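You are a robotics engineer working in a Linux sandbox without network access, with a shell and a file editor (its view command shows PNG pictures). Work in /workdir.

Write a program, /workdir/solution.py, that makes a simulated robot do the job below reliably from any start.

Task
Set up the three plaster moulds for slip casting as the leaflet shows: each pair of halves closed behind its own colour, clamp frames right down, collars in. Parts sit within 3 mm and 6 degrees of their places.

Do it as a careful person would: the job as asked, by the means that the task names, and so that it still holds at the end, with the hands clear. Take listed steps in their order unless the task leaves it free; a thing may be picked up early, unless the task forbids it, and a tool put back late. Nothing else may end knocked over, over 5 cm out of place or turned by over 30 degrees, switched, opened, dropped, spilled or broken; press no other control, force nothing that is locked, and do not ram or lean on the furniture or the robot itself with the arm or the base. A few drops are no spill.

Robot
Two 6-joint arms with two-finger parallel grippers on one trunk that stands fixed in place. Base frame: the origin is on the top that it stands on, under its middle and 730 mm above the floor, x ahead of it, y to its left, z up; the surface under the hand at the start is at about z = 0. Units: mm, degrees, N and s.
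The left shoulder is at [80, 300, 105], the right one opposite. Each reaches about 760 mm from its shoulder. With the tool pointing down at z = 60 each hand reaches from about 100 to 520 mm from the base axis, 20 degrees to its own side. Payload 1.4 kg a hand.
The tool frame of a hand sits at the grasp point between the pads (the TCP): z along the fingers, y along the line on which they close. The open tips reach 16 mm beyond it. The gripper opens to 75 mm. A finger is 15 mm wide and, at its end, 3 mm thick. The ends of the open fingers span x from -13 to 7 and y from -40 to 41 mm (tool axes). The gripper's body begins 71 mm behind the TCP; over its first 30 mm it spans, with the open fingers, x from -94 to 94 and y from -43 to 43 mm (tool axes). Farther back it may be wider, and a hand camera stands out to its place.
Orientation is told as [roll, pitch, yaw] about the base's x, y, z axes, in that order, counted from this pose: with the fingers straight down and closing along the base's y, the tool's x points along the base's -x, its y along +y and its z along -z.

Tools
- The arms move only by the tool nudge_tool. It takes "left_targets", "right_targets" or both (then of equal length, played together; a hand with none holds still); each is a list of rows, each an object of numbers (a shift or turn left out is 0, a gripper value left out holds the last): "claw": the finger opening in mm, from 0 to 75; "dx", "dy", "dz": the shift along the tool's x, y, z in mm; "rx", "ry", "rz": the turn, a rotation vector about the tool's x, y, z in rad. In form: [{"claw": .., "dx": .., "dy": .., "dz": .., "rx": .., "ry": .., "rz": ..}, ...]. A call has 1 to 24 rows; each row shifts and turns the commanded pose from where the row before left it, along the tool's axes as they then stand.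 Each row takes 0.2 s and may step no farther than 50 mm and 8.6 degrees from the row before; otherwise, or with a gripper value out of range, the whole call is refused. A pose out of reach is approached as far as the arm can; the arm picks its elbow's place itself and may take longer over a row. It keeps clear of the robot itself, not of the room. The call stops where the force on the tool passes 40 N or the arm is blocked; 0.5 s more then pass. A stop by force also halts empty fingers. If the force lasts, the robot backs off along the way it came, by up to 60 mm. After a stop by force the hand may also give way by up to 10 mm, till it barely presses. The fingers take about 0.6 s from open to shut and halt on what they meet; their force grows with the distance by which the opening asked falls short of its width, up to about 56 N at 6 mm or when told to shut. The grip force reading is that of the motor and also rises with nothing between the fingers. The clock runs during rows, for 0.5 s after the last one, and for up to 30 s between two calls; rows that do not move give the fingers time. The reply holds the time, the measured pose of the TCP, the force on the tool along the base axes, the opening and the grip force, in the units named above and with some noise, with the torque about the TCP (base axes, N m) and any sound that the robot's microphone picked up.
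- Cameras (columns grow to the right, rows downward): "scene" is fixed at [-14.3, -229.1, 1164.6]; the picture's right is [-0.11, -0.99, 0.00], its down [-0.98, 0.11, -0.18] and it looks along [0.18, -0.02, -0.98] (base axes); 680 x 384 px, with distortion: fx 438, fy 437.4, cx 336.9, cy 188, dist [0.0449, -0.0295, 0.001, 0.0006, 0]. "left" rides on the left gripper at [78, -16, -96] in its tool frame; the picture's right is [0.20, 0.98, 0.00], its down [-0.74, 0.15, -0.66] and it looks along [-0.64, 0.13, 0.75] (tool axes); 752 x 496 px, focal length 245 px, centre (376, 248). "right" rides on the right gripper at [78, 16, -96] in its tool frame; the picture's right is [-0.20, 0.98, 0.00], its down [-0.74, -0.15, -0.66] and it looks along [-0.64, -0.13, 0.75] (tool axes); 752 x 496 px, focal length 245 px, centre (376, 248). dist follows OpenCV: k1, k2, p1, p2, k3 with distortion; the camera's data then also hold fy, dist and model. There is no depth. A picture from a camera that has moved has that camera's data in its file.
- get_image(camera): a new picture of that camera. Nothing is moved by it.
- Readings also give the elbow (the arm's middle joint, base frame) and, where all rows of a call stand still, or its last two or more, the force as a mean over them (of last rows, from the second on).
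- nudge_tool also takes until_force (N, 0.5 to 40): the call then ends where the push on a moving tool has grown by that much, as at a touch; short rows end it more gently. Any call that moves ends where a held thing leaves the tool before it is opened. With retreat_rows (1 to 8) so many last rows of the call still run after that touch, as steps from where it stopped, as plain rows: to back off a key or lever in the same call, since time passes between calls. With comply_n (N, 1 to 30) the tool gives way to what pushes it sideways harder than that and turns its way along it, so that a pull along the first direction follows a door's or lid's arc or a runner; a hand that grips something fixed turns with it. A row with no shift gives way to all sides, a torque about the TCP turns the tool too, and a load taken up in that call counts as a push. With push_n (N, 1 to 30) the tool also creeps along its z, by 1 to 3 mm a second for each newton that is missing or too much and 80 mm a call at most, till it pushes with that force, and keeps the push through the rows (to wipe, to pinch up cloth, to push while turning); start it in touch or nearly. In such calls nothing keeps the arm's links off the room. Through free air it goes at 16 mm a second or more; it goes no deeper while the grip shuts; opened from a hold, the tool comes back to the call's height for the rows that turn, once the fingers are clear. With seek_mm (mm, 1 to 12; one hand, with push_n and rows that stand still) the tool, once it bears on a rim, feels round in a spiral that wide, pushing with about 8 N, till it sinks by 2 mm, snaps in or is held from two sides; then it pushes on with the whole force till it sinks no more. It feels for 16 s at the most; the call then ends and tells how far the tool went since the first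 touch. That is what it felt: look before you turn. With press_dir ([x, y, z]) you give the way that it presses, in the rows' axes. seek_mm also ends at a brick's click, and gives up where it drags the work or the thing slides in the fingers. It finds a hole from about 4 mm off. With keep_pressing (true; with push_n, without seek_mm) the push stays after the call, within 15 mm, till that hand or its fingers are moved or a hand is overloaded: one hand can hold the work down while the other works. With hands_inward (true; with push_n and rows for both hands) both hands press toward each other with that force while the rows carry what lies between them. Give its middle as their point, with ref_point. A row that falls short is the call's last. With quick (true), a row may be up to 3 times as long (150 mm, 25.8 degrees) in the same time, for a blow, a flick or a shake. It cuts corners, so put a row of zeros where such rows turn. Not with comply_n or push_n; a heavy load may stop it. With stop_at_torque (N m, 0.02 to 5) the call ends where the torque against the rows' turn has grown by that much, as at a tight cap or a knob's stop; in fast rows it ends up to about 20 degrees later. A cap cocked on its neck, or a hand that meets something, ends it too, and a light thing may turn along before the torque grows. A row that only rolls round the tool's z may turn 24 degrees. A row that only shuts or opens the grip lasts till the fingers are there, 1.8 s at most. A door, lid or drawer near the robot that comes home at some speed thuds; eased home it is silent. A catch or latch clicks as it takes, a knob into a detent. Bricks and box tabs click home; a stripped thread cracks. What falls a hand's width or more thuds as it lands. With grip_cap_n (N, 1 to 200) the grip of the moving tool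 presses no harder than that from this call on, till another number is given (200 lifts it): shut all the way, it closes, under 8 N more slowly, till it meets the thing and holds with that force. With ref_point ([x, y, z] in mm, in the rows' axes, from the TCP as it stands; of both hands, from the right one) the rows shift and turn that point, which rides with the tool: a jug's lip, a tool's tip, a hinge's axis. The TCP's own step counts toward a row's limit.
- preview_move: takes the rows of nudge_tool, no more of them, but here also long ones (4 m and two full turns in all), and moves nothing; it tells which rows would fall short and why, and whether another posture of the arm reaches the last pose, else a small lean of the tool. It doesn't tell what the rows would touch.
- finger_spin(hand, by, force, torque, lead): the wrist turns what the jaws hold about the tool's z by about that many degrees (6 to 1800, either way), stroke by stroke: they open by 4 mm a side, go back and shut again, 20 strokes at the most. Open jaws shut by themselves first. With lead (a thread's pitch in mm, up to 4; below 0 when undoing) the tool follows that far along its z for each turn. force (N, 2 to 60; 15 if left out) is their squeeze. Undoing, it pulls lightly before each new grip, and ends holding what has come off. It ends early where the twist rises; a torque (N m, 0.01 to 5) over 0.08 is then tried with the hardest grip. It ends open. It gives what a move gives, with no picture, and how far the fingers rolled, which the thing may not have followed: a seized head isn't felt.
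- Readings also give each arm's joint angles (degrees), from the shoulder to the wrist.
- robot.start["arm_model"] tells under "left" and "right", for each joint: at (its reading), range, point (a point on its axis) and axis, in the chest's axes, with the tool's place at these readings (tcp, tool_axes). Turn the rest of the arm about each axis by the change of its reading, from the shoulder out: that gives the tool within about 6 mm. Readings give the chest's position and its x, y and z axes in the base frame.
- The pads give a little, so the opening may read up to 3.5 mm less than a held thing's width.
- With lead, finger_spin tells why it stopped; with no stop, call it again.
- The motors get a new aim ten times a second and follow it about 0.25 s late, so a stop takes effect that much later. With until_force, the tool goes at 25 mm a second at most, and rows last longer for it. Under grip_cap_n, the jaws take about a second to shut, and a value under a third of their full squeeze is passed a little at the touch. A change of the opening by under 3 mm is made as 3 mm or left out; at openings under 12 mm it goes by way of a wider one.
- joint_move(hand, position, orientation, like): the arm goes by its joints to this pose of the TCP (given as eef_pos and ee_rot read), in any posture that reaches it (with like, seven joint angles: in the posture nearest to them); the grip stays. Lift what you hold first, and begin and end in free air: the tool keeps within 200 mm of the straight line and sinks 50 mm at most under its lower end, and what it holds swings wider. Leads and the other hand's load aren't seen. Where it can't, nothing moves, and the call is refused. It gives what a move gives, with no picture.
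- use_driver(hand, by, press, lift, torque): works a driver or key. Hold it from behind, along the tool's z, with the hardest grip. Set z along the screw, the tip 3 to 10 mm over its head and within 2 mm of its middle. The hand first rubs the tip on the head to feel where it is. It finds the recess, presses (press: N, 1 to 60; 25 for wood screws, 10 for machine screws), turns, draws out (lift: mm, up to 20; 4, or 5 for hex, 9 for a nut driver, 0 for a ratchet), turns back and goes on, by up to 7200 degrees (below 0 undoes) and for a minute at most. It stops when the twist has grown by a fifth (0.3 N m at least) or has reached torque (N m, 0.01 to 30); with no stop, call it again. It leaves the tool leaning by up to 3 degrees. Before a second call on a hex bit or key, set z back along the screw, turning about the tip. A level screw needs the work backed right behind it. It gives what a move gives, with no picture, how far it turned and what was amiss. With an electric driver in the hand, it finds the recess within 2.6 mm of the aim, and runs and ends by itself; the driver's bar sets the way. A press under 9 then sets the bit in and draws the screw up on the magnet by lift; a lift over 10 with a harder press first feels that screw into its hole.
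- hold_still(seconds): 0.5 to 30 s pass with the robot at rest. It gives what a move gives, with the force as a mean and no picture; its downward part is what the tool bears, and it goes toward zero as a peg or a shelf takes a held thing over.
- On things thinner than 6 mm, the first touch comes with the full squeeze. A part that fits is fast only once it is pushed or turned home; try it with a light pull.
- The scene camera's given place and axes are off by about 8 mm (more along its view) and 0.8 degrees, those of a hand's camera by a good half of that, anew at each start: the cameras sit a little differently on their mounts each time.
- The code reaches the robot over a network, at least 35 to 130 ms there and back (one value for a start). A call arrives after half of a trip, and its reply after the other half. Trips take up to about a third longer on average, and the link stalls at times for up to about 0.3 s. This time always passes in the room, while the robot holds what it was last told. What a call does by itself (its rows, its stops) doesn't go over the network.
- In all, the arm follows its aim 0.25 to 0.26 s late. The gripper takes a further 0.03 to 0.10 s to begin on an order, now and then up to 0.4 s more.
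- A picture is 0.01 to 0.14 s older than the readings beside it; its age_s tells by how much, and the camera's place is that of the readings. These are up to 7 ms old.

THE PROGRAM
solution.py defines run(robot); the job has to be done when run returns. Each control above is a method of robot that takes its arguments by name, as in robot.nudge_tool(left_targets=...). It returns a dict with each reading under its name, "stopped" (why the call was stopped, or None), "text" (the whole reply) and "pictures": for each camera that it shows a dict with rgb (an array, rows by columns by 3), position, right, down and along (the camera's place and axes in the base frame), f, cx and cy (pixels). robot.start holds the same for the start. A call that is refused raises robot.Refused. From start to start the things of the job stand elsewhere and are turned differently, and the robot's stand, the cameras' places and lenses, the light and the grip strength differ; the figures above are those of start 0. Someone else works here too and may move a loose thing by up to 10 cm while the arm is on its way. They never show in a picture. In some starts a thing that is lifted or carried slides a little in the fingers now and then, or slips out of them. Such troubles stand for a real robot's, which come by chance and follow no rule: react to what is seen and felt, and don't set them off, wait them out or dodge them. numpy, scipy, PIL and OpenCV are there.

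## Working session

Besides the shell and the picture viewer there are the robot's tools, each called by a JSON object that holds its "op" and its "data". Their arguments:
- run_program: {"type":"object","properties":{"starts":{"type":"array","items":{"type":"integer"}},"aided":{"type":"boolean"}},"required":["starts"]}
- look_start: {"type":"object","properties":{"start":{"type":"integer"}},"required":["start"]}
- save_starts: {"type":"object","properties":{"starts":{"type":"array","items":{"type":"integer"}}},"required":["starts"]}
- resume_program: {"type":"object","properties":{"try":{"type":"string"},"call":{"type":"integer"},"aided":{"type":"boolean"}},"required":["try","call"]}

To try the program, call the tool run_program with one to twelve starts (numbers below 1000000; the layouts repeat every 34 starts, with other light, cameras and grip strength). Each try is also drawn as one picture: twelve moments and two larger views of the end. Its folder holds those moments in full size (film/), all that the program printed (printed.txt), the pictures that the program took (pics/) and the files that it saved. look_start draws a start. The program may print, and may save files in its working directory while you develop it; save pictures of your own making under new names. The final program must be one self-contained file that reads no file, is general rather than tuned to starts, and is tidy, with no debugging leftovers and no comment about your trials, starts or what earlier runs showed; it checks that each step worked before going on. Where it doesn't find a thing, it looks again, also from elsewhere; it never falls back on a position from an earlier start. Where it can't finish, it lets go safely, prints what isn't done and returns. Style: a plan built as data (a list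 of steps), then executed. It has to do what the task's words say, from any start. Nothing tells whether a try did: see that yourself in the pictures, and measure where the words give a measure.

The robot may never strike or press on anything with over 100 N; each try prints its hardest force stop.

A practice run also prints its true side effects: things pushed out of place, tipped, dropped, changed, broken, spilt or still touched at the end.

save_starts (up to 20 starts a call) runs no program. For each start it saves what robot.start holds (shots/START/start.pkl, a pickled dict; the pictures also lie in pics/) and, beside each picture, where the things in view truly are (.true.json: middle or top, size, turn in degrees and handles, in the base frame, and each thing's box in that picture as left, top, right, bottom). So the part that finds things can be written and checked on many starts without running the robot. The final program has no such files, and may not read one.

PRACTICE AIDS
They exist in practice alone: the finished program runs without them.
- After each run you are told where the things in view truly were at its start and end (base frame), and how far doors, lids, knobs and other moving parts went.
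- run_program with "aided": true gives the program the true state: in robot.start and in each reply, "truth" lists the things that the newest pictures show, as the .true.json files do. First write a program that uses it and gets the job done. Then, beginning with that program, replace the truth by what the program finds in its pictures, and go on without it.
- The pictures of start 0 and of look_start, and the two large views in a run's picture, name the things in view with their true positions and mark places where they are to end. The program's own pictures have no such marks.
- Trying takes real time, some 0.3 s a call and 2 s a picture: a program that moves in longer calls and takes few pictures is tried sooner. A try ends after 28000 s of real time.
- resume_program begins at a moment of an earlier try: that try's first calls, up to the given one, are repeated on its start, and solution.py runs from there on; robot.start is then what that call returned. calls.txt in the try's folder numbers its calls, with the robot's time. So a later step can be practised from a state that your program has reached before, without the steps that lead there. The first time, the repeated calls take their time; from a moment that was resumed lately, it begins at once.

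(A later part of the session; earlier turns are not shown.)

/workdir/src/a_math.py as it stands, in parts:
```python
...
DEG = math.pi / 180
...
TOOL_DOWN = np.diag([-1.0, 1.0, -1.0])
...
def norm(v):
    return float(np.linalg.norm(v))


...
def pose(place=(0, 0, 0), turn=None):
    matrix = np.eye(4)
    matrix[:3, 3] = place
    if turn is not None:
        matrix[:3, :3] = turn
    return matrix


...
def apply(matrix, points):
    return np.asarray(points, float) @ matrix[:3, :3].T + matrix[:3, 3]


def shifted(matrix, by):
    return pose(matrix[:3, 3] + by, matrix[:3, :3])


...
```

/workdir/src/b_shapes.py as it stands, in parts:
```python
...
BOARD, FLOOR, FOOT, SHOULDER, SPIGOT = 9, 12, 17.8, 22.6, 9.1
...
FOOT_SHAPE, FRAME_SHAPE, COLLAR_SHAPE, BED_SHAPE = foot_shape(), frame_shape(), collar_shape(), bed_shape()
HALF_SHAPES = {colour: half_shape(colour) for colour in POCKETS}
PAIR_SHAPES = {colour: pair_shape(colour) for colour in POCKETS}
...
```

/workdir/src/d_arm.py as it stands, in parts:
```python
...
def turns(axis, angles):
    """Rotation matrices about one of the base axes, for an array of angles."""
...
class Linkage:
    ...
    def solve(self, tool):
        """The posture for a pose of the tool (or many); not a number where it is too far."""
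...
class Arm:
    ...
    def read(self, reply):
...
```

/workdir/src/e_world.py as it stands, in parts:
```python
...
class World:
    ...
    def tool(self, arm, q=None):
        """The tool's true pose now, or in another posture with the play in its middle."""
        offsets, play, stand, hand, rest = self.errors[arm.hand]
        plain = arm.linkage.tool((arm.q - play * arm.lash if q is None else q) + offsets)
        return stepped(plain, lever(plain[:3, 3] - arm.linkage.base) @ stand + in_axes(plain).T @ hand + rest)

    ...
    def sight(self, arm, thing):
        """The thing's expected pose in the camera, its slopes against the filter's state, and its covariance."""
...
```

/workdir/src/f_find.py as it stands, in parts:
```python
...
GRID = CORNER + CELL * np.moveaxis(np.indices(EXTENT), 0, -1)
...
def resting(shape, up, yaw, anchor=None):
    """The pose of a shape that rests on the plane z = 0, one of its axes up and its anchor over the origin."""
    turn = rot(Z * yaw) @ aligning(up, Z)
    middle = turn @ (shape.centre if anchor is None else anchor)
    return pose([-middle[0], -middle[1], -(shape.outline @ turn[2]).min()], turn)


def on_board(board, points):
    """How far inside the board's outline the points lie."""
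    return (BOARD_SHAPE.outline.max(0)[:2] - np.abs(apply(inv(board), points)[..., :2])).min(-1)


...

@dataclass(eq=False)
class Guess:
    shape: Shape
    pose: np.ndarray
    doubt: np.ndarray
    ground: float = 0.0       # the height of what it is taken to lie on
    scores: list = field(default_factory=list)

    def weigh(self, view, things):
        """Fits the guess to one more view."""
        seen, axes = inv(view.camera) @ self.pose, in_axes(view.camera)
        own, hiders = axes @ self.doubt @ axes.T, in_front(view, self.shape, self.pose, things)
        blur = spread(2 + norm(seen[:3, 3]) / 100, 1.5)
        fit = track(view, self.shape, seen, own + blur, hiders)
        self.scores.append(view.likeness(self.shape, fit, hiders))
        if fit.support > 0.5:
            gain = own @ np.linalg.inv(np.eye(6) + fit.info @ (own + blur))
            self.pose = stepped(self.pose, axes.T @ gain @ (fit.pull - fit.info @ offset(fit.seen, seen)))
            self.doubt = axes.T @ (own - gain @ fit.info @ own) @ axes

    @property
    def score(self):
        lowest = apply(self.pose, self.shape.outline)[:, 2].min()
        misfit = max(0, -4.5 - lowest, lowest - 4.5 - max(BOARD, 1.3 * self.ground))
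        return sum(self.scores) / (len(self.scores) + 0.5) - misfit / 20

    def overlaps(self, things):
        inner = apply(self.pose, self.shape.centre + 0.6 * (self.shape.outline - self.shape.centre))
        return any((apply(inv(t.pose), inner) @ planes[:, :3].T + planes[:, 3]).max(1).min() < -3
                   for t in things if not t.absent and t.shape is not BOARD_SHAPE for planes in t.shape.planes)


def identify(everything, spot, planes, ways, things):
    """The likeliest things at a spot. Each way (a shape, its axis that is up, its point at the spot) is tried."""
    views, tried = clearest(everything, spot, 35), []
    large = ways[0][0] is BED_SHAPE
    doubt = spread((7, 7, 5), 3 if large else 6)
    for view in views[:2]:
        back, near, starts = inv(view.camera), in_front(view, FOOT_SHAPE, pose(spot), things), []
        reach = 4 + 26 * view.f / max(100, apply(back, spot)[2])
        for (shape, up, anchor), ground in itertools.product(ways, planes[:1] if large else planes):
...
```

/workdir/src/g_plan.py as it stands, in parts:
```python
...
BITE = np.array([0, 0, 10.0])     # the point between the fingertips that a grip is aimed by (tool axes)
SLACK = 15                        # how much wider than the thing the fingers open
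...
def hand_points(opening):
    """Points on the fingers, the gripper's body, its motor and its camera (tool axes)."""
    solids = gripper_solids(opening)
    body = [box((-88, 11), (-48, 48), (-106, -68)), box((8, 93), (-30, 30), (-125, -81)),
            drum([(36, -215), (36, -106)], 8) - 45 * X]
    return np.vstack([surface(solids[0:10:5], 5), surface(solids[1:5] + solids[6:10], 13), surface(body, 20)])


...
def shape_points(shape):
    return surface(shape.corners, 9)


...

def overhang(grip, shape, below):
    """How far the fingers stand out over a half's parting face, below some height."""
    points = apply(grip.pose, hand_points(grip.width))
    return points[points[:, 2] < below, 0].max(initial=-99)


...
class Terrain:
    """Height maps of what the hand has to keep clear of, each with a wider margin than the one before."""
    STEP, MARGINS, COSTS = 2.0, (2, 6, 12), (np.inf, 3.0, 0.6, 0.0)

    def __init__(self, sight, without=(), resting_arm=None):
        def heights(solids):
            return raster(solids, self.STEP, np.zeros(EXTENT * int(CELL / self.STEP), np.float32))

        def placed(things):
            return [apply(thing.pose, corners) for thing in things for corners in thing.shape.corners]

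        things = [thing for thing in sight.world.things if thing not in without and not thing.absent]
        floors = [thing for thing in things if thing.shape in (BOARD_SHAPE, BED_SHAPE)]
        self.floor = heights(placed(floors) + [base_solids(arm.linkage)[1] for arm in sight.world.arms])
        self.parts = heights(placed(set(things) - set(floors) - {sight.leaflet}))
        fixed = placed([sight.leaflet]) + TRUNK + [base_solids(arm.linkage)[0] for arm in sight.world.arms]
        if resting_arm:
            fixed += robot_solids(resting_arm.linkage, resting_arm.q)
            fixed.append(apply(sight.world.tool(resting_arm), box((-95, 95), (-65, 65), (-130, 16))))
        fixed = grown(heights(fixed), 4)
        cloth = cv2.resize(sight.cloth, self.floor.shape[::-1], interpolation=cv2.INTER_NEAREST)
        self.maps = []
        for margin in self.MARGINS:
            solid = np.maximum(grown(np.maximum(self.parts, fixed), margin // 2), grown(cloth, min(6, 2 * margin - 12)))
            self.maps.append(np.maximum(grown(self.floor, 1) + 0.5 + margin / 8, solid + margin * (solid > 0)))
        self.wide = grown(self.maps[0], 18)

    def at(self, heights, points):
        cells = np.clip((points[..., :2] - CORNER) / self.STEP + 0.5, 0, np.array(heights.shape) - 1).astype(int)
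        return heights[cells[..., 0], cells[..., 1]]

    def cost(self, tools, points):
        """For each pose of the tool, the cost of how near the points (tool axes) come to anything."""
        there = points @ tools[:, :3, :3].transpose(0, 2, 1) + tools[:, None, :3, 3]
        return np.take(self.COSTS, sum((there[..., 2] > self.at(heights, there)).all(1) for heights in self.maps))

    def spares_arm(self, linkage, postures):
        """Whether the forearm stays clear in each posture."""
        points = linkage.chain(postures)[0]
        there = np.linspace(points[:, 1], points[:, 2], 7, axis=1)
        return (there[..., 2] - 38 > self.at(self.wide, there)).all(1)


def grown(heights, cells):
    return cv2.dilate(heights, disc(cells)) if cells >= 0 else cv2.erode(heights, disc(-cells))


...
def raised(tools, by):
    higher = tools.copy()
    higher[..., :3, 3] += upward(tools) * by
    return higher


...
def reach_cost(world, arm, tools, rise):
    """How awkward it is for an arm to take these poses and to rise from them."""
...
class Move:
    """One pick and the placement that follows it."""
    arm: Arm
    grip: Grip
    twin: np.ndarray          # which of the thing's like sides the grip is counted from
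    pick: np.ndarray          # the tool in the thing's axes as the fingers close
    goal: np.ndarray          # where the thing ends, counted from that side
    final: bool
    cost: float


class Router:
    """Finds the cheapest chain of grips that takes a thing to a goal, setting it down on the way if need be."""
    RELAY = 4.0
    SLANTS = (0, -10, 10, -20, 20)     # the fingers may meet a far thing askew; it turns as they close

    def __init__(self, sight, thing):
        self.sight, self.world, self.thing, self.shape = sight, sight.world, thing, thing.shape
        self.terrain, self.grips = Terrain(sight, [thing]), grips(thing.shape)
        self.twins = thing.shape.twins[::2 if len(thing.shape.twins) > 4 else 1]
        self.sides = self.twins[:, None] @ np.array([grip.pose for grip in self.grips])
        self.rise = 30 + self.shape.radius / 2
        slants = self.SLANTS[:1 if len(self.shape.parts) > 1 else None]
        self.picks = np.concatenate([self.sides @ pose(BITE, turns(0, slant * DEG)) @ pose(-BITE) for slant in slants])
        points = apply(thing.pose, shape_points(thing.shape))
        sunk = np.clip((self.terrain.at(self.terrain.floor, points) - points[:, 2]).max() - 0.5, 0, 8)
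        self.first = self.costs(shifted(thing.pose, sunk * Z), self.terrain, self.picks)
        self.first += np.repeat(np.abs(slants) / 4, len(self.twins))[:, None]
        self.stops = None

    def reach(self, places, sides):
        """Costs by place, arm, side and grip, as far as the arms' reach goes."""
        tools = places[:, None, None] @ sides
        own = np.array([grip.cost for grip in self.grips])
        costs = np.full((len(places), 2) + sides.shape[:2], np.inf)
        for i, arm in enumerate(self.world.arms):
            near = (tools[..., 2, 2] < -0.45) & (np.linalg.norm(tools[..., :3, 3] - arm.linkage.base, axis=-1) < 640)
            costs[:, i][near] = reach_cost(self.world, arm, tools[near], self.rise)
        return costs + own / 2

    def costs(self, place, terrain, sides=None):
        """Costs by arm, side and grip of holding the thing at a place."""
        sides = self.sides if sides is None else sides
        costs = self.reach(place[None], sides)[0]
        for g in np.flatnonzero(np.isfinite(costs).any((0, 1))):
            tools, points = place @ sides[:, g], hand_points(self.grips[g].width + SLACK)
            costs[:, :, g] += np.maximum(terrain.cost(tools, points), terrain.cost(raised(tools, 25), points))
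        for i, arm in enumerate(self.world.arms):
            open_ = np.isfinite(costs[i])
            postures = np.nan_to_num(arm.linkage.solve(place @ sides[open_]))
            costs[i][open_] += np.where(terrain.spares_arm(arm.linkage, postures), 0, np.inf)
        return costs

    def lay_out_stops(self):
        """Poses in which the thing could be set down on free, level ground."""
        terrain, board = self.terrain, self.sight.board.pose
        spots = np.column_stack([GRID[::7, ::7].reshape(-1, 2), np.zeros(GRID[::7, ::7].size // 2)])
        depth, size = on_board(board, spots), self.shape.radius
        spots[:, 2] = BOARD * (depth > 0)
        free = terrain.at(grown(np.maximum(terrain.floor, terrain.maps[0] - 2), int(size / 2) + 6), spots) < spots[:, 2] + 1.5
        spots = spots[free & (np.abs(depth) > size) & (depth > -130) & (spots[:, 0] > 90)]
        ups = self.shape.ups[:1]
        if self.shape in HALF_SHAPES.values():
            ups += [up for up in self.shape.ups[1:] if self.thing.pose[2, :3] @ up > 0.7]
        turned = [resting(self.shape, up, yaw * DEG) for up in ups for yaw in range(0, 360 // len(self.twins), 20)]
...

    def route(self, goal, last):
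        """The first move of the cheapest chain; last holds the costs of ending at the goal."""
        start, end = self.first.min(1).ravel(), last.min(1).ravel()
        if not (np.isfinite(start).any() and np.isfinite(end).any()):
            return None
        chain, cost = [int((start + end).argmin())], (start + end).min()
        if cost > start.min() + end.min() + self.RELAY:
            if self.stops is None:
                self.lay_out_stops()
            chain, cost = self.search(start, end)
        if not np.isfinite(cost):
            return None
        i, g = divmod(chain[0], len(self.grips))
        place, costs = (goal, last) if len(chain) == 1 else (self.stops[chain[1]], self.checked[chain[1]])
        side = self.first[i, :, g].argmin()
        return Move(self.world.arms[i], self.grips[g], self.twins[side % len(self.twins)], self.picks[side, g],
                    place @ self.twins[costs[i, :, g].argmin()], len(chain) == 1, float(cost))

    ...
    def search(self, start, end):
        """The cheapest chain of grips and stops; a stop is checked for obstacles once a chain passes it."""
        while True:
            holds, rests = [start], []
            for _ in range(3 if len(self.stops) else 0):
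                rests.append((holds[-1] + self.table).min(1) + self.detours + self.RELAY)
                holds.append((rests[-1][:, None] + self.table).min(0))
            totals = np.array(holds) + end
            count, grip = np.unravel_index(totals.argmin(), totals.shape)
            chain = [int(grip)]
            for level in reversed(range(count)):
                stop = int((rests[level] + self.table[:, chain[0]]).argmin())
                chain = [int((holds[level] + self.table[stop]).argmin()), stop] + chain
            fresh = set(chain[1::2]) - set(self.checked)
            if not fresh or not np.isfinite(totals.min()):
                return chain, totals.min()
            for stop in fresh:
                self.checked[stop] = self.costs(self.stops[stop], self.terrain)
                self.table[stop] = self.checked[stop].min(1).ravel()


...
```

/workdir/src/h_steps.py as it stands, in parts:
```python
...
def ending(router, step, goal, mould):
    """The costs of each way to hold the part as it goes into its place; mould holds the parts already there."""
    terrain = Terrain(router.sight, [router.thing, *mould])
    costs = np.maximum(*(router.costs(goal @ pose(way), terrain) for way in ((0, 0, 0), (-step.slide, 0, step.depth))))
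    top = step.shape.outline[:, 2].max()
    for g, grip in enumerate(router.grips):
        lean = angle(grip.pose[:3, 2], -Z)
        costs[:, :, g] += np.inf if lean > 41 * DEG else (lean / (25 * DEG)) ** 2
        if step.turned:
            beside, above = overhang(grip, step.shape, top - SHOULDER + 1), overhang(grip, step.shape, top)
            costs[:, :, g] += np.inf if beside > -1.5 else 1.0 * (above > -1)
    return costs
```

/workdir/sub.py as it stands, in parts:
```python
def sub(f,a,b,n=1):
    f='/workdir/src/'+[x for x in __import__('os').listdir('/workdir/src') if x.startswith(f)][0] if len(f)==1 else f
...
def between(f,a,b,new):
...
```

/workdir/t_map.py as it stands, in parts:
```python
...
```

```bash
cd /workdir && cat src/d_arm.py; cat t_x.py; cat common.py
```

```text
# ---------------------------------------------------------------- the arms

JOINTS = [0, 1, 3, 4, 5, 6]
ZERO = np.array([0, 0, 0, 0, 90, 0]) * DEG
LEAST_REVERSAL = np.array([0.1, 0.15, 0.15, 0.1, 0.12, 0.3]) * DEG
SHYNESS = np.array([0, 0, 0, 0.08, 0.12, 0.08]) * DEG     # a wrist joint that turns back had better fall short


def turns(axis, angles):
    """Rotation matrices about one of the base axes, for an array of angles."""
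    c, s = np.cos(angles), np.sin(angles)
    i, j = (axis + 1) % 3, (axis + 2) % 3
    matrices = np.zeros(np.shape(angles) + (3, 3))
    matrices[..., axis, axis] = 1
    matrices[..., i, i], matrices[..., j, j], matrices[..., j, i], matrices[..., i, j] = c, c, s, -s
    return matrices


class Linkage:
    """An arm's geometry. Its joints: swing, shoulder, elbow, wrist pitch, wrist tilt and roll."""

    def __init__(self, model, chest):
        points, axes = np.array(model["point"])[JOINTS] + chest, np.array(model["axis"])[JOINTS]
        tool = np.array(model["tool_axes"]).T
        mirror = np.sign(axes[0, 2])
        self.signs = np.array([mirror, 1, 1, 1, mirror, mirror])
        q = self.joints(model["at"])
        self.limits = np.sort((np.array(model["range"])[JOINTS].T * DEG - ZERO) * self.signs, axis=0)
        self.base = points[0] * (1, 1, 0)
        flat = (points - self.base) @ turns(2, q[0])
        self.shoulder = flat[1] * (1, 0, 1)
        pitches = turns(1, np.cumsum(q[1:4]))
        self.links = [(flat[i + 2] - flat[i + 1]) @ pitches[i] * keep
                      for i, keep in enumerate([(0, 0, 1), (1, 0, 1), (0, 0, 1)])]
        wrist = self.base + turns(2, q[0]) @ (self.shoulder + sum(p @ link for p, link in zip(pitches, self.links)))
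        self.tip = (np.array(model["tcp"]) + chest - wrist) @ tool * (1, 0, 1)

    def joints(self, reading):
        return (np.array(reading)[JOINTS] * DEG - ZERO) * self.signs

    def chain(self, q):
        """The shoulder, elbow and two wrist points, and the tool's pose; q may hold many postures."""
        swing = turns(2, q[..., 0])
        points = [self.base + swing @ self.shoulder]
        for i, link in enumerate(self.links):
            frame = swing @ turns(1, q[..., 1:i + 2].sum(-1))
            points.append(points[-1] + frame @ link)
        tool = np.zeros(q.shape[:-1] + (4, 4))
        tool[..., :3, :3] = frame @ turns(0, q[..., 4]) @ turns(2, q[..., 5])
        tool[..., :3, 3], tool[..., 3, 3] = points[-1] + tool[..., :3, :3] @ self.tip, 1
        return np.stack(points, -2), tool

    def tool(self, q):
        return self.chain(q)[1]

    def jacobian(self, q):
        """The tool's step for a turn of each joint."""
        points, tool = self.chain(q)
        swing = turns(2, q[0])
        axes = np.array([Z, swing[:, 1], swing[:, 1], swing[:, 1], swing @ turns(1, q[1:4].sum())[:, 0], tool[:3, 2]])
        return np.vstack([np.cross(axes, tool[:3, 3] - np.vstack([self.base, points, points[-1]])).T, axes.T])

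    def solve(self, tool):
        """The posture for a pose of the tool (or many); not a number where it is too far."""
        turn = tool[..., :3, :3]
        wrist = tool[..., :3, 3] - turn @ self.tip - self.base
        swing = np.arctan2(wrist[..., 1], wrist[..., 0])
        rest = turns(2, -swing) @ turn
        pitch = np.arctan2(rest[..., 0, 2], rest[..., 2, 2]) % (2 * math.pi)
        upper, fore, last = (norm(link) for link in self.links)
        out = np.hypot(wrist[..., 0], wrist[..., 1]) - last * np.sin(pitch) - self.shoulder[0]
        up = wrist[..., 2] - last * np.cos(pitch) - self.shoulder[2]
        with np.errstate(invalid="ignore"):
            bend = np.arccos((out ** 2 + up ** 2 - upper ** 2 - fore ** 2) / (2 * upper * fore))
        shoulder = np.arctan2(out, up) - np.arctan2(fore * np.sin(bend), upper + fore * np.cos(bend))
        elbow = bend - math.atan2(self.links[1][0], self.links[1][2])
        return np.stack([swing, shoulder, elbow, pitch - shoulder - elbow, np.arcsin(-rest[..., 1, 2].clip(-1, 1)),
                         np.arctan2(rest[..., 1, 0], rest[..., 1, 1])], -1)

    def room(self, q):
        """How far a posture stays from the ends of the joints; below zero where it can't be taken."""
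        return np.nan_to_num(np.minimum(q - self.limits[0], self.limits[1] - q).min(-1), nan=-1.0)


def as_rows(tools):
    return [dict(zip(("dx", "dy", "dz", "rx", "ry", "rz"), map(float, offset(np.eye(4), inv(a) @ b))))
            for a, b in zip(tools, tools[1:])]


class Arm:
    """Drives one arm by postures, and makes up for the friction that leaves each joint short of its aim."""

    def __init__(self, robot, hand):
        self.robot, self.hand = robot, hand
        self.linkage = Linkage(robot.start["arm_model"][hand], np.array(robot.start["chest position"]))
        self.q = self.linkage.joints(robot.start[f"{hand}_joint angles"])
        self.lash, self.heading, self.play = np.zeros(6), np.zeros(6), np.full(6, 0.1 * DEG)
        self.read(robot.start)
        self.aim, self.shunned = self.q.copy(), []
        self.friction = np.array([0.27, 0.97, 0.84, 0.56, 0.62, 0.52]) * DEG
        self.doubt = np.diag(np.repeat([0.6, 0.08], 6) * DEG) ** 2
        picture = Picture(robot.start["pictures"][hand])
        self.mount = find_mount(picture, hand, self.opening, inv(self.linkage.tool(self.q)) @ picture.camera)

    def read(self, reply):
        self.opening, self.force, place, rpy, angles = (reply[f"{self.hand}_{name}"] for name in (
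            "grip_width", "contact_force", "eef_pos", "ee_rot", "joint angles"))
        tool = pose(place, Rotation.from_euler("xyz", rpy, degrees=True).as_matrix() @ TOOL_DOWN)
        q = self.linkage.joints(angles)
        weights = np.array([1, 1, 1, 1 / DEG, 1 / DEG, 1 / DEG]) ** 2
        slopes = self.linkage.jacobian(q)
        q += np.linalg.solve(slopes.T * weights @ slopes + np.eye(6) / DEG ** 2,
                             slopes.T * weights @ offset(self.linkage.tool(q), tool))
        self.reach(q)

    def reach(self, q):
        """Notes a new posture, and on which side of its play it leaves each joint."""
        self.lash, self.q = np.clip(self.lash + (q - self.q) / self.play, -1, 1), q

    @property
    def link(self):
        """The posture of the links, which trail their motors by the play."""
        return self.q - self.play * self.lash

    def burden(self, q):
        """By how much each joint's friction is scaled in a posture: the shoulder's grows with the reach."""
        reach = norm((self.linkage.chain(q)[0][-1] - self.linkage.base)[:2])
        return np.array([1, max(0.35, reach / 330), 1, 1, 1, 1])

    def rows(self, path, stride):
        """The rows that lead the links through the postures; the slack is taken up before the first leg.

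        Without any postures, the rows ease off, so that the arm presses on nothing.
        """
        aims, q = [self.aim], self.link
        if not path:
            aims, self.heading = list(np.linspace(self.aim, self.within(self.q), 3)), np.zeros(6)
        for goal in path:
            turning = (goal - q) * self.heading < 0
            moves = np.abs(goal - q) > np.where(turning, LEAST_REVERSAL, 0.03 * DEG)
            self.heading = np.where(moves, np.sign(goal - q), self.heading)
            lead = self.friction * self.burden(goal) + self.play - SHYNESS * turning
            lead = np.where(moves, lead * self.heading, aims[-1] - q)
            goal = np.where(moves, goal, q)
            if len(aims) == 1 and 0.4 * DEG < np.abs(q + lead - aims[-1]).max() < 4 * DEG:
                aims.append(self.within(q + 0.15 * (aims[-1] - q) + 0.85 * lead))
            start, end = aims[-1], self.within(goal + lead)
            count = 1
            while True:
                leg = np.linspace(start, end, count + 1)
                tools = self.linkage.tool(leg)
                steps = np.array([offset(a, b) for a, b in zip(tools, tools[1:])])
                excess = max(np.linalg.norm(steps[:, :3], axis=1).max() / stride,
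                             np.linalg.norm(steps[:, 3:], axis=1).max() / (8.3 * DEG))
                if excess <= 1:
                    break
                count = max(count + 1, math.ceil(count * excess))
            aims.extend(leg[1:])
            q = goal
        self.aim = aims[-1].copy()
        return as_rows(self.linkage.tool(np.array(aims)))

    def preview(self, path, claw=None):
        """What the robot says of a path of postures, without moving."""
        knots, count = [self.aim, *path], 24 // len(path)
        legs = [np.linspace(a, b, count, endpoint=False) for a, b in zip(knots, knots[1:])]
        rows = as_rows(self.linkage.tool(np.vstack([*legs, path[-1]])))
        if claw is not None:
            rows[0]["claw"] = float(claw)
        text = self.robot.preview_move(**{f"{self.hand}_targets": rows})["text"]
        if "short" in text: log("preview", text[:300])  #DEV
        return text

    def within(self, q):
        return np.clip(q, self.linkage.limits[0] + 1.5 * DEG, self.linkage.limits[1] - 1.5 * DEG)

    def learn(self, before, settled, free):
        """After a move in free air, mends the idea of the aim and of the friction by how far each joint trails."""
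        travel, linkage, burden = np.abs(self.q - before), self.linkage, self.burden(self.q)
        carry = np.eye(12)
        carry[:6, :6] = np.linalg.solve(linkage.jacobian(self.q), lever(
            linkage.tool(self.q)[:3, 3] - linkage.tool(before)[:3, 3]) @ linkage.jacobian(before))
        self.doubt = carry @ self.doubt @ carry.T + np.diag(np.repeat([1, 0.02], 6)) * DEG ** 2 * (
            0.001 + 0.015 * travel.sum())
        for joint, heading in enumerate(self.heading if free else ()):
            behind, band = self.aim[joint] - self.q[joint], self.friction[joint] * burden[joint]
            if travel[joint] < 0.25 * DEG or self.lash[joint] * heading <= 0:
                heading = np.sign(behind)
                if abs(behind) < band:
                    continue
            slope, surprise = np.kron([1, heading * burden[joint]], np.eye(6)[joint]), behind - heading * band
            noise = (0.1 * DEG + min(0.1 * DEG if settled else 0.3 * DEG, 0.02 * travel[joint])) ** 2
            self.doubt[joint, joint] += max(0, surprise ** 2 / 4 - noise - slope @ self.doubt @ slope)
            gain = self.doubt @ slope / (slope @ self.doubt @ slope + noise)
            self.aim -= gain[:6] * surprise
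            self.friction += gain[6:] * surprise
            self.doubt -= np.outer(gain, slope @ self.doubt)


def drive(paths, stride=45, claw=None, rest=0, free=True, **options):
    """Plays paths of postures, one for each arm given, at once; tells why the move was stopped, if it was."""
    before = {arm: arm.q for arm in paths}
    rows = {arm: arm.rows(path, stride) for arm, path in paths.items()}
    count = max(1, max(map(len, rows.values())) + rest)
    for own in rows.values():
        own.extend({} for _ in range(count - len(own)))
        if claw is not None:
            own[0]["claw"] = float(claw)
    robot = next(iter(paths)).robot
    for first in range(0, count, 24):
        reply = robot.nudge_tool(**{f"{arm.hand}_targets": own[first:first + 24] for arm, own in rows.items()},
                                 **options)
        stopped = reply["stopped"] or ("out of reach" if "out of reach" in reply["text"] else None)
        if stopped:
            break
    for arm, path in paths.items():
        for passed in path[:-1]:
            arm.reach(passed)
        arm.read(reply)
        arm.behind = arm.aim - arm.q  #DEV
        if stopped:
            arm.aim, arm.heading = arm.q.copy(), np.zeros(6)
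            arm.doubt[:6, :6] += np.eye(6) * (0.7 * DEG) ** 2
        arm.learn(before[arm], rest > 2, free and rest > 1 and not stopped and norm(arm.force) < 8)
    log_drive(paths, count, reply)  #DEV
    return stopped
exec(open('common.py').read())
R=Replay('017_start102')
print([(i,len(s['things'])) for i,s in enumerate(R.d['scenes'])])
for ns in ([29,30],[37,38],[39,40],[41,42],[43,44]):
  for shape,p in ((FOOT_SHAPE,(177,-658)),):
    W,S=R.scene(0);t=min(W.things[2:],key=lambda t:norm(t.centre[:2]-p));t.lose()
    for o in W.things[2:]:
        if norm(o.centre[:2]-(391,-583))<20 or norm(o.centre[:2]-(316,-641))<20: o.lose()
    views=[R.view(n) for n in ns]
    for th in (False,True):
        t0=time.time();f=S.discover(views,S.missing(),True,th);print(ns,th,'%.0fs'%(time.time()-t0),[desc(g.shape,g.pose)+'%.2f'%g.score for g in f])
exec(open('/workdir/dev.py').read())
def mk(name):
    if 'half' in name: return HALF_SHAPES[{'short':'red','mediu':'green','tall ':'blue'}[name[:5]]]
    return {'casting bed':BED_SHAPE,'mould foot':FOOT_SHAPE,'clamp frame':FRAME_SHAPE,'pouring collar':COLLAR_SHAPE,'mould parts board':BOARD_SHAPE}.get(name)
def tpose(t,s):
    c=s.centre.copy()
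    if 'half' in t['name']: c[0]=-12.5
    R=rot(Z*(t['yaw']+(180 if 'half' in t['name'] else 90 if 'board' in t['name'] else 0))*DEG)
    return pose(np.array(t['centre'])-R@c,R)
class Stub:
    def __init__(s,start): s.start=start
def survey_run(r):
    d=pickle.load(open(r+'/log.pkl','rb'));st=d['start'];st['pictures']={h:loadpic(f'{r}/pics/000_{h}.png') for h in HANDS}
    fs=sorted(glob.glob(r+'/pics/*t.png'))[2:]
    return Stub(st),list(zip(fs,d['log']))
BYNAME={x.name:x for x in [*WANTED,BOARD_SHAPE,LEAFLET_SHAPE,*PAIR_SHAPES.values()]}
class Replay:
    def __init__(s,run):
        s.r=r=glob.glob(f'/workdir/runs/{run}*')[0];s.d=d=pickle.load(open(r+'/log.pkl','rb'));st=d['start'];st['pictures']={h:loadpic(f'{r}/pics/000_{h}.png') for h in HANDS}
        s.arms=[Arm(Stub(st),h) for h in HANDS];s.V={v['n']:v for v in d['views']}
        s.fs=[f for f in sorted(glob.glob(r+'/pics/*t.png'),key=lambda f:int(os.path.basename(f).split('_')[0])) if not os.path.basename(f).startswith('000')]
    def scene(s,k):
        sc=s.d['scenes'][k];W=World(s.arms);W.errors={h:e.copy() for h,e in sc['errors'].items()};S=Sight(None,W);W.covariance*=0.02
        for n,T in sc['things']: W.add(BYNAME[n],T,spread(1,1))
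        S.board,S.leaflet=W.things[:2];S.cloth=sc['H'];return W,S
    def view(s,n,opening=75):
        v=s.V[n];a=s.arms[HANDS.index(v['hand'])];a.q,a.lash,a.opening=v['q'],v['lash'],opening;w=View(a,loadpic(s.fs[n]));w.camera=v['camera'];w.n=n;return w
def desc(shape,T): return '%s(%d,%d,%d up%s)'%(shape.name,*apply(T,shape.centre),T[2,:3].round(2))
```

```bash
cd /workdir && cat > e1.py <<'EOF'
exec(open('sub.py').read())
between('g','@dataclass(eq=False)\nclass Grip:','def overhang(','''@dataclass(eq=False)
class Grip:
    pose: np.ndarray          # the tool in the thing's axes
    width: float
    cost: float
    askew: bool               # it will do to fetch a far thing, but not to fit it


def grip_at(point, lean, flip, width, cost=0.0, yaw=0, slant=0):
    """The fingers close along the thing's y, and the hand leans from its z toward its x; all that turned by the yaw."""
    turn = turns(2, yaw * DEG) @ turns(1, lean * DEG) @ TOOL_DOWN @ turns(2, flip * math.pi) @ turns(0, slant * DEG)
    return Grip(pose(np.asarray(point, float) - turn @ BITE, turn), width, cost, slant != 0)


def half_grips(height):
    found, step = [], height - SHOULDER
    for lean, flip in itertools.product(range(-180, 180, 10), (0, 1)):
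        if abs(lean) <= 50:
            found += [grip_at((x, 0, step - 8), lean, flip, 56, cost) for x, cost in ((-14, 0), (-19, 0.2))]
        if abs(lean) >= 40:
            found.append(grip_at((-14 + 3 * np.sign(lean), 0, step - 9), lean, flip, 56, 0.1))
        if 50 <= abs(lean) <= 60:
            found.append(grip_at((-12.5 + np.sign(lean), 0, height - 10), lean, flip, 50, 0.6))
        if abs(lean) in (0, 20, 70, 90, 110):
            found += [grip_at((-14 + 3 * np.sign(lean) * (abs(lean) > 40), 0, step - 8), lean, flip, 56,
                              3 + abs(slant) / 5, slant=slant) for slant in (-20, -10, 10, 20)]
    return found + [grip_at((-14, 22 * side, step - 9), lean * side, side < 0, 30, 2.0, yaw=90)
                    for side in (-1, 1) for lean in (42, 46, 50, 70, 90)]


@functools.cache
def grips(shape):
    top = shape.outline[:, 2].max()
    if shape in PAIR_SHAPES.values():
        return [grip_at((0, 0, top - 10), lean, flip, 50, yaw=90) for lean in range(-40, 41, 10) for flip in (0, 1)]
    if shape in HALF_SHAPES.values():
        return half_grips(top)
    width, heights, middle = {FOOT_SHAPE: (56, (15, 18), 7), FRAME_SHAPE: (58, (9.5, 13), 8),
                              COLLAR_SHAPE: (42, (17, 20), 14)}[shape]
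    upright = [grip_at((0, 0, height + abs(lean) / 12), lean, 0, width, cost)
               for lean in range(-40, 41, 10) for height, cost in zip(heights, (0, 0.8))]
    return upright + [grip_at((0, 0, heights[0] if abs(lean) < 60 else middle), lean, 0, width, 0.5)
                      for lean in (180, *(side * a for side in (-1, 1) for a in (45, 50, 70, 90, 110, 130, 135, 140, 160)))]


''')
sub('g','STEP, MARGINS, COSTS = 2.0, (2, 6, 12), (np.inf, 3.0, 0.6, 0.0)','STEP, MARGINS, COSTS = 2.0, (0, 2, 6, 12), (np.inf, 9.0, 3.0, 0.6, 0.0)\n    TIGHT = 3.0                       # the highest of these costs that a grip is planned with')
sub('g','self.wide = grown(self.maps[0], 18)','self.wide = grown(self.maps[1], 18)')
sub('g','''    pick: np.ndarray          # the tool in the thing's axes as the fingers close
''','')
sub('g','''    SLANTS = (0, -10, 10, -20, 20)     # the fingers may meet a far thing askew; it turns as they close
''','')
between('g','        slants = self.SLANTS','    def route(','''        points = apply(thing.pose, shape_points(thing.shape))
        sunk = np.clip((self.terrain.at(self.terrain.floor, points) - points[:, 2]).max() - 0.5, 0, 8)
        self.first = self.costs(shifted(thing.pose, sunk * Z), self.terrain)
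        self.stops = None

    def reach(self, places, open_=True):
        """Costs by place, arm, side and grip, as far as the arms' reach goes."""
        tools = places[:, None, None] @ self.sides
        own = np.array([grip.cost for grip in self.grips])
        costs = np.full((len(places), 2) + self.sides.shape[:2], np.inf)
        for i, arm in enumerate(self.world.arms):
            near = (tools[..., 2, 2] < -0.45) & (np.linalg.norm(tools[..., :3, 3] - arm.linkage.base, axis=-1) < 640)
            costs[:, i][near & open_] = reach_cost(self.world, arm, tools[near & open_], self.rise)
        return costs + own / 2

    def costs(self, place, terrain):
        """Costs by arm, side and grip of holding the thing at a place."""
        costs = self.reach(place[None])[0]
        for g in np.flatnonzero(np.isfinite(costs).any((0, 1))):
            tools, points = place @ self.sides[:, g], hand_points(self.grips[g].width + SLACK)
            nearness = np.maximum(terrain.cost(tools, points), terrain.cost(raised(tools, 25), points))
            costs[:, :, g] += np.where(nearness > terrain.TIGHT, np.inf, nearness)
        for i, arm in enumerate(self.world.arms):
            open_ = np.isfinite(costs[i])
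            postures = np.nan_to_num(arm.linkage.solve(place @ self.sides[open_]))
            costs[i][open_] += np.where(terrain.spares_arm(arm.linkage, postures), 0, np.inf)
        return costs

    def lay_out_stops(self):
        """Poses in which the thing could be set down on free, level ground: as it lies now, or more upright."""
        terrain, shape = self.terrain, self.shape
        spots = np.column_stack([GRID[::7, ::7].reshape(-1, 2), np.zeros(GRID[::7, ::7].size // 2)])
        depth = on_board(self.sight.board.pose, spots)
        spots[:, 2] = BOARD * (depth > 0)
        taken = grown(np.maximum(terrain.floor, terrain.maps[1] - 2), int(shape.radius / 2) + 6)
        spots = spots[(terrain.at(taken, spots) < spots[:, 2] + 1.5) & (np.abs(depth) > shape.radius) & (depth > -130)
                      & (spots[:, 0] > 90)]
        now, stops, table = shape.up(self.thing.pose), [], []
        for up in (up for up in shape.ups + shape.tumbles if up[2] > now[2] + 0.1 or (self.twins[:, :3, :3] @ up @ now).max() > 0.96):
            for yaw in range(0, 360 // len(self.twins) if abs(up[2]) > 0.99 else 360, 20):
                place = resting(shape, up, yaw * DEG)
                lowest = [[(hand_points(grip.width) @ tool[2, :3]).min() + tool[2, 3] for grip, tool in zip(self.grips, side)]
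                          for side in place @ self.sides]
                stops.append(np.array([shifted(place, spot) for spot in spots]).reshape(-1, 4, 4))
                table.append(self.reach(stops[-1], np.array(lowest) > 0.8).min(2).reshape(-1, 2 * len(self.grips)))
        self.stops, self.table, self.checked = np.vstack(stops), np.vstack(table), {}
        self.detours = np.linalg.norm(self.stops[:, :2, 3] - self.thing.pose[:2, 3], axis=1) / 1000

''')
sub('g','''        side = self.first[i, :, g].argmin()
        return Move(self.world.arms[i], self.grips[g], self.twins[side % len(self.twins)], self.picks[side, g],
''','''        return Move(self.world.arms[i], self.grips[g], self.twins[self.first[i, :, g].argmin()],
''')
sub('g','for _ in range(3 if len(self.stops) else 0):','for _ in range(4 if len(self.stops) else 0):')
sub('h','''    costs = np.maximum(*(router.costs(goal @ pose(way), terrain) for way in ((0, 0, 0), (-step.slide, 0, step.depth))))
''','''    ways = (-step.gap, 0, 0), (-step.gap - step.slide, 0, step.depth)
    costs = np.maximum(*(router.costs(goal @ pose(way), terrain) for way in ways))
''')
sub('h','np.inf if lean > 41 * DEG else','np.inf if lean > 41 * DEG or grip.askew else')
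EOF
python e1.py; cat sub.py; cat t_plan.py; grep -h "^closed" runs/01[5-7]*/log.txt | awk '{printf "%.1f\n",$2}' | sort -n | uniq -c | tr '\n' ';'
```

```text
def sub(f,a,b,n=1):
    f='/workdir/src/'+[x for x in __import__('os').listdir('/workdir/src') if x.startswith(f)][0] if len(f)==1 else f
    s=open(f).read();assert s.count(a)>=1,(f,a);assert n!=1 or s.count(a)==1,(f,a,s.count(a));open(f,'w').write(s.replace(a,b))
def between(f,a,b,new):
    f='/workdir/src/'+[x for x in __import__('os').listdir('/workdir/src') if x.startswith(f)][0] if len(f)==1 else f
    s=open(f).read();assert s.count(a)==1,(f,a,s.count(a));i=s.index(a);j=s.index(b,i+1) if b else len(s);open(f,'w').write(s[:i]+new+s[j:])
exec(open('t_map.py').read().split("if __name__")[0]);import sys,copy
rb,_=survey_run('runs/009_start102');ARMS=[Arm(rb,h) for h in HANDS]
def scene(d):
    W=World(ARMS);W.errors=d['errors'];S=Sight(None,W)
    for n,T in d['things']: W.add(byname[n],T,spread(1,1))
    S.board,S.leaflet=W.things[:2];S.cloth=d['H'];return W,S
def dry(d):
    W,S=scene(d);bed=[t for t in W.things if t.shape is BED_SHAPE][0];done={};out=[]
    for stage in leaflet_steps():
        todo=list(stage)
        while todo:
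            opts=[];routers={}
            for st in todo:
                for t in W.things:
                    if t.shape is st.shape and t not in done.values():
                        r=routers.setdefault(t,None) or Router(S,t);routers[t]=r;goal=bed.pose@st.place
                        m=r.route(goal,ending(r,st,goal,[p for s,p in done.items() if s.colour==st.colour]))
                        if m: opts.append((m.cost,st,t,m))
            if not opts: out.append('FAIL:%s %s'%([str(s) for s in todo],[(desc(t),np.isfinite(r.first).any()) for t,r in routers.items()]));return out
            c,st,t,m=min(opts,key=lambda o:o[0]);txt=''
            for k in range(5):
                txt+='%s%d'%(m.arm.hand[0],round(angle(m.grip.pose[:3,2],-Z)/DEG));t.pose=m.goal
                if m.final: break
                r=Router(S,t);goal=bed.pose@st.place;m=r.route(goal,ending(r,st,goal,[p for s,p in done.items() if s.colour==st.colour]))
            out.append('%s:%.0f'%(txt,c));done[st]=t;todo.remove(st)
        out.append('|')
    return out
def desc(t): return '%s(%d,%d t%d)'%(t.shape.name,*t.centre[:2],angle(t.pose[2,:3],Z)/DEG)
if __name__=='__main__':
    for f in sorted(glob.glob('scenes/*.pkl'))[int(sys.argv[1])::2]:
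        t0=time.time();o=dry(pickle.load(open(f,'rb')));print(f[7:-4],'%.0fs'%(time.time()-t0),' '.join(o),flush=True)
      2 40.5;      3 40.6;      4 40.7;      1 40.8;      1 40.9;      1 41.0;      2 41.2;      1 49.5;      7 49.6;      3 49.7;      1 49.8;      4 55.2;     49 55.4;     14 55.5;     47 55.6;     12 55.7;      1 55.9;      1 57.0;     21 57.1;      3 57.2;     18 57.3;      1 57.4;      6 57.5;      1 57.7;      1 58.5;
```

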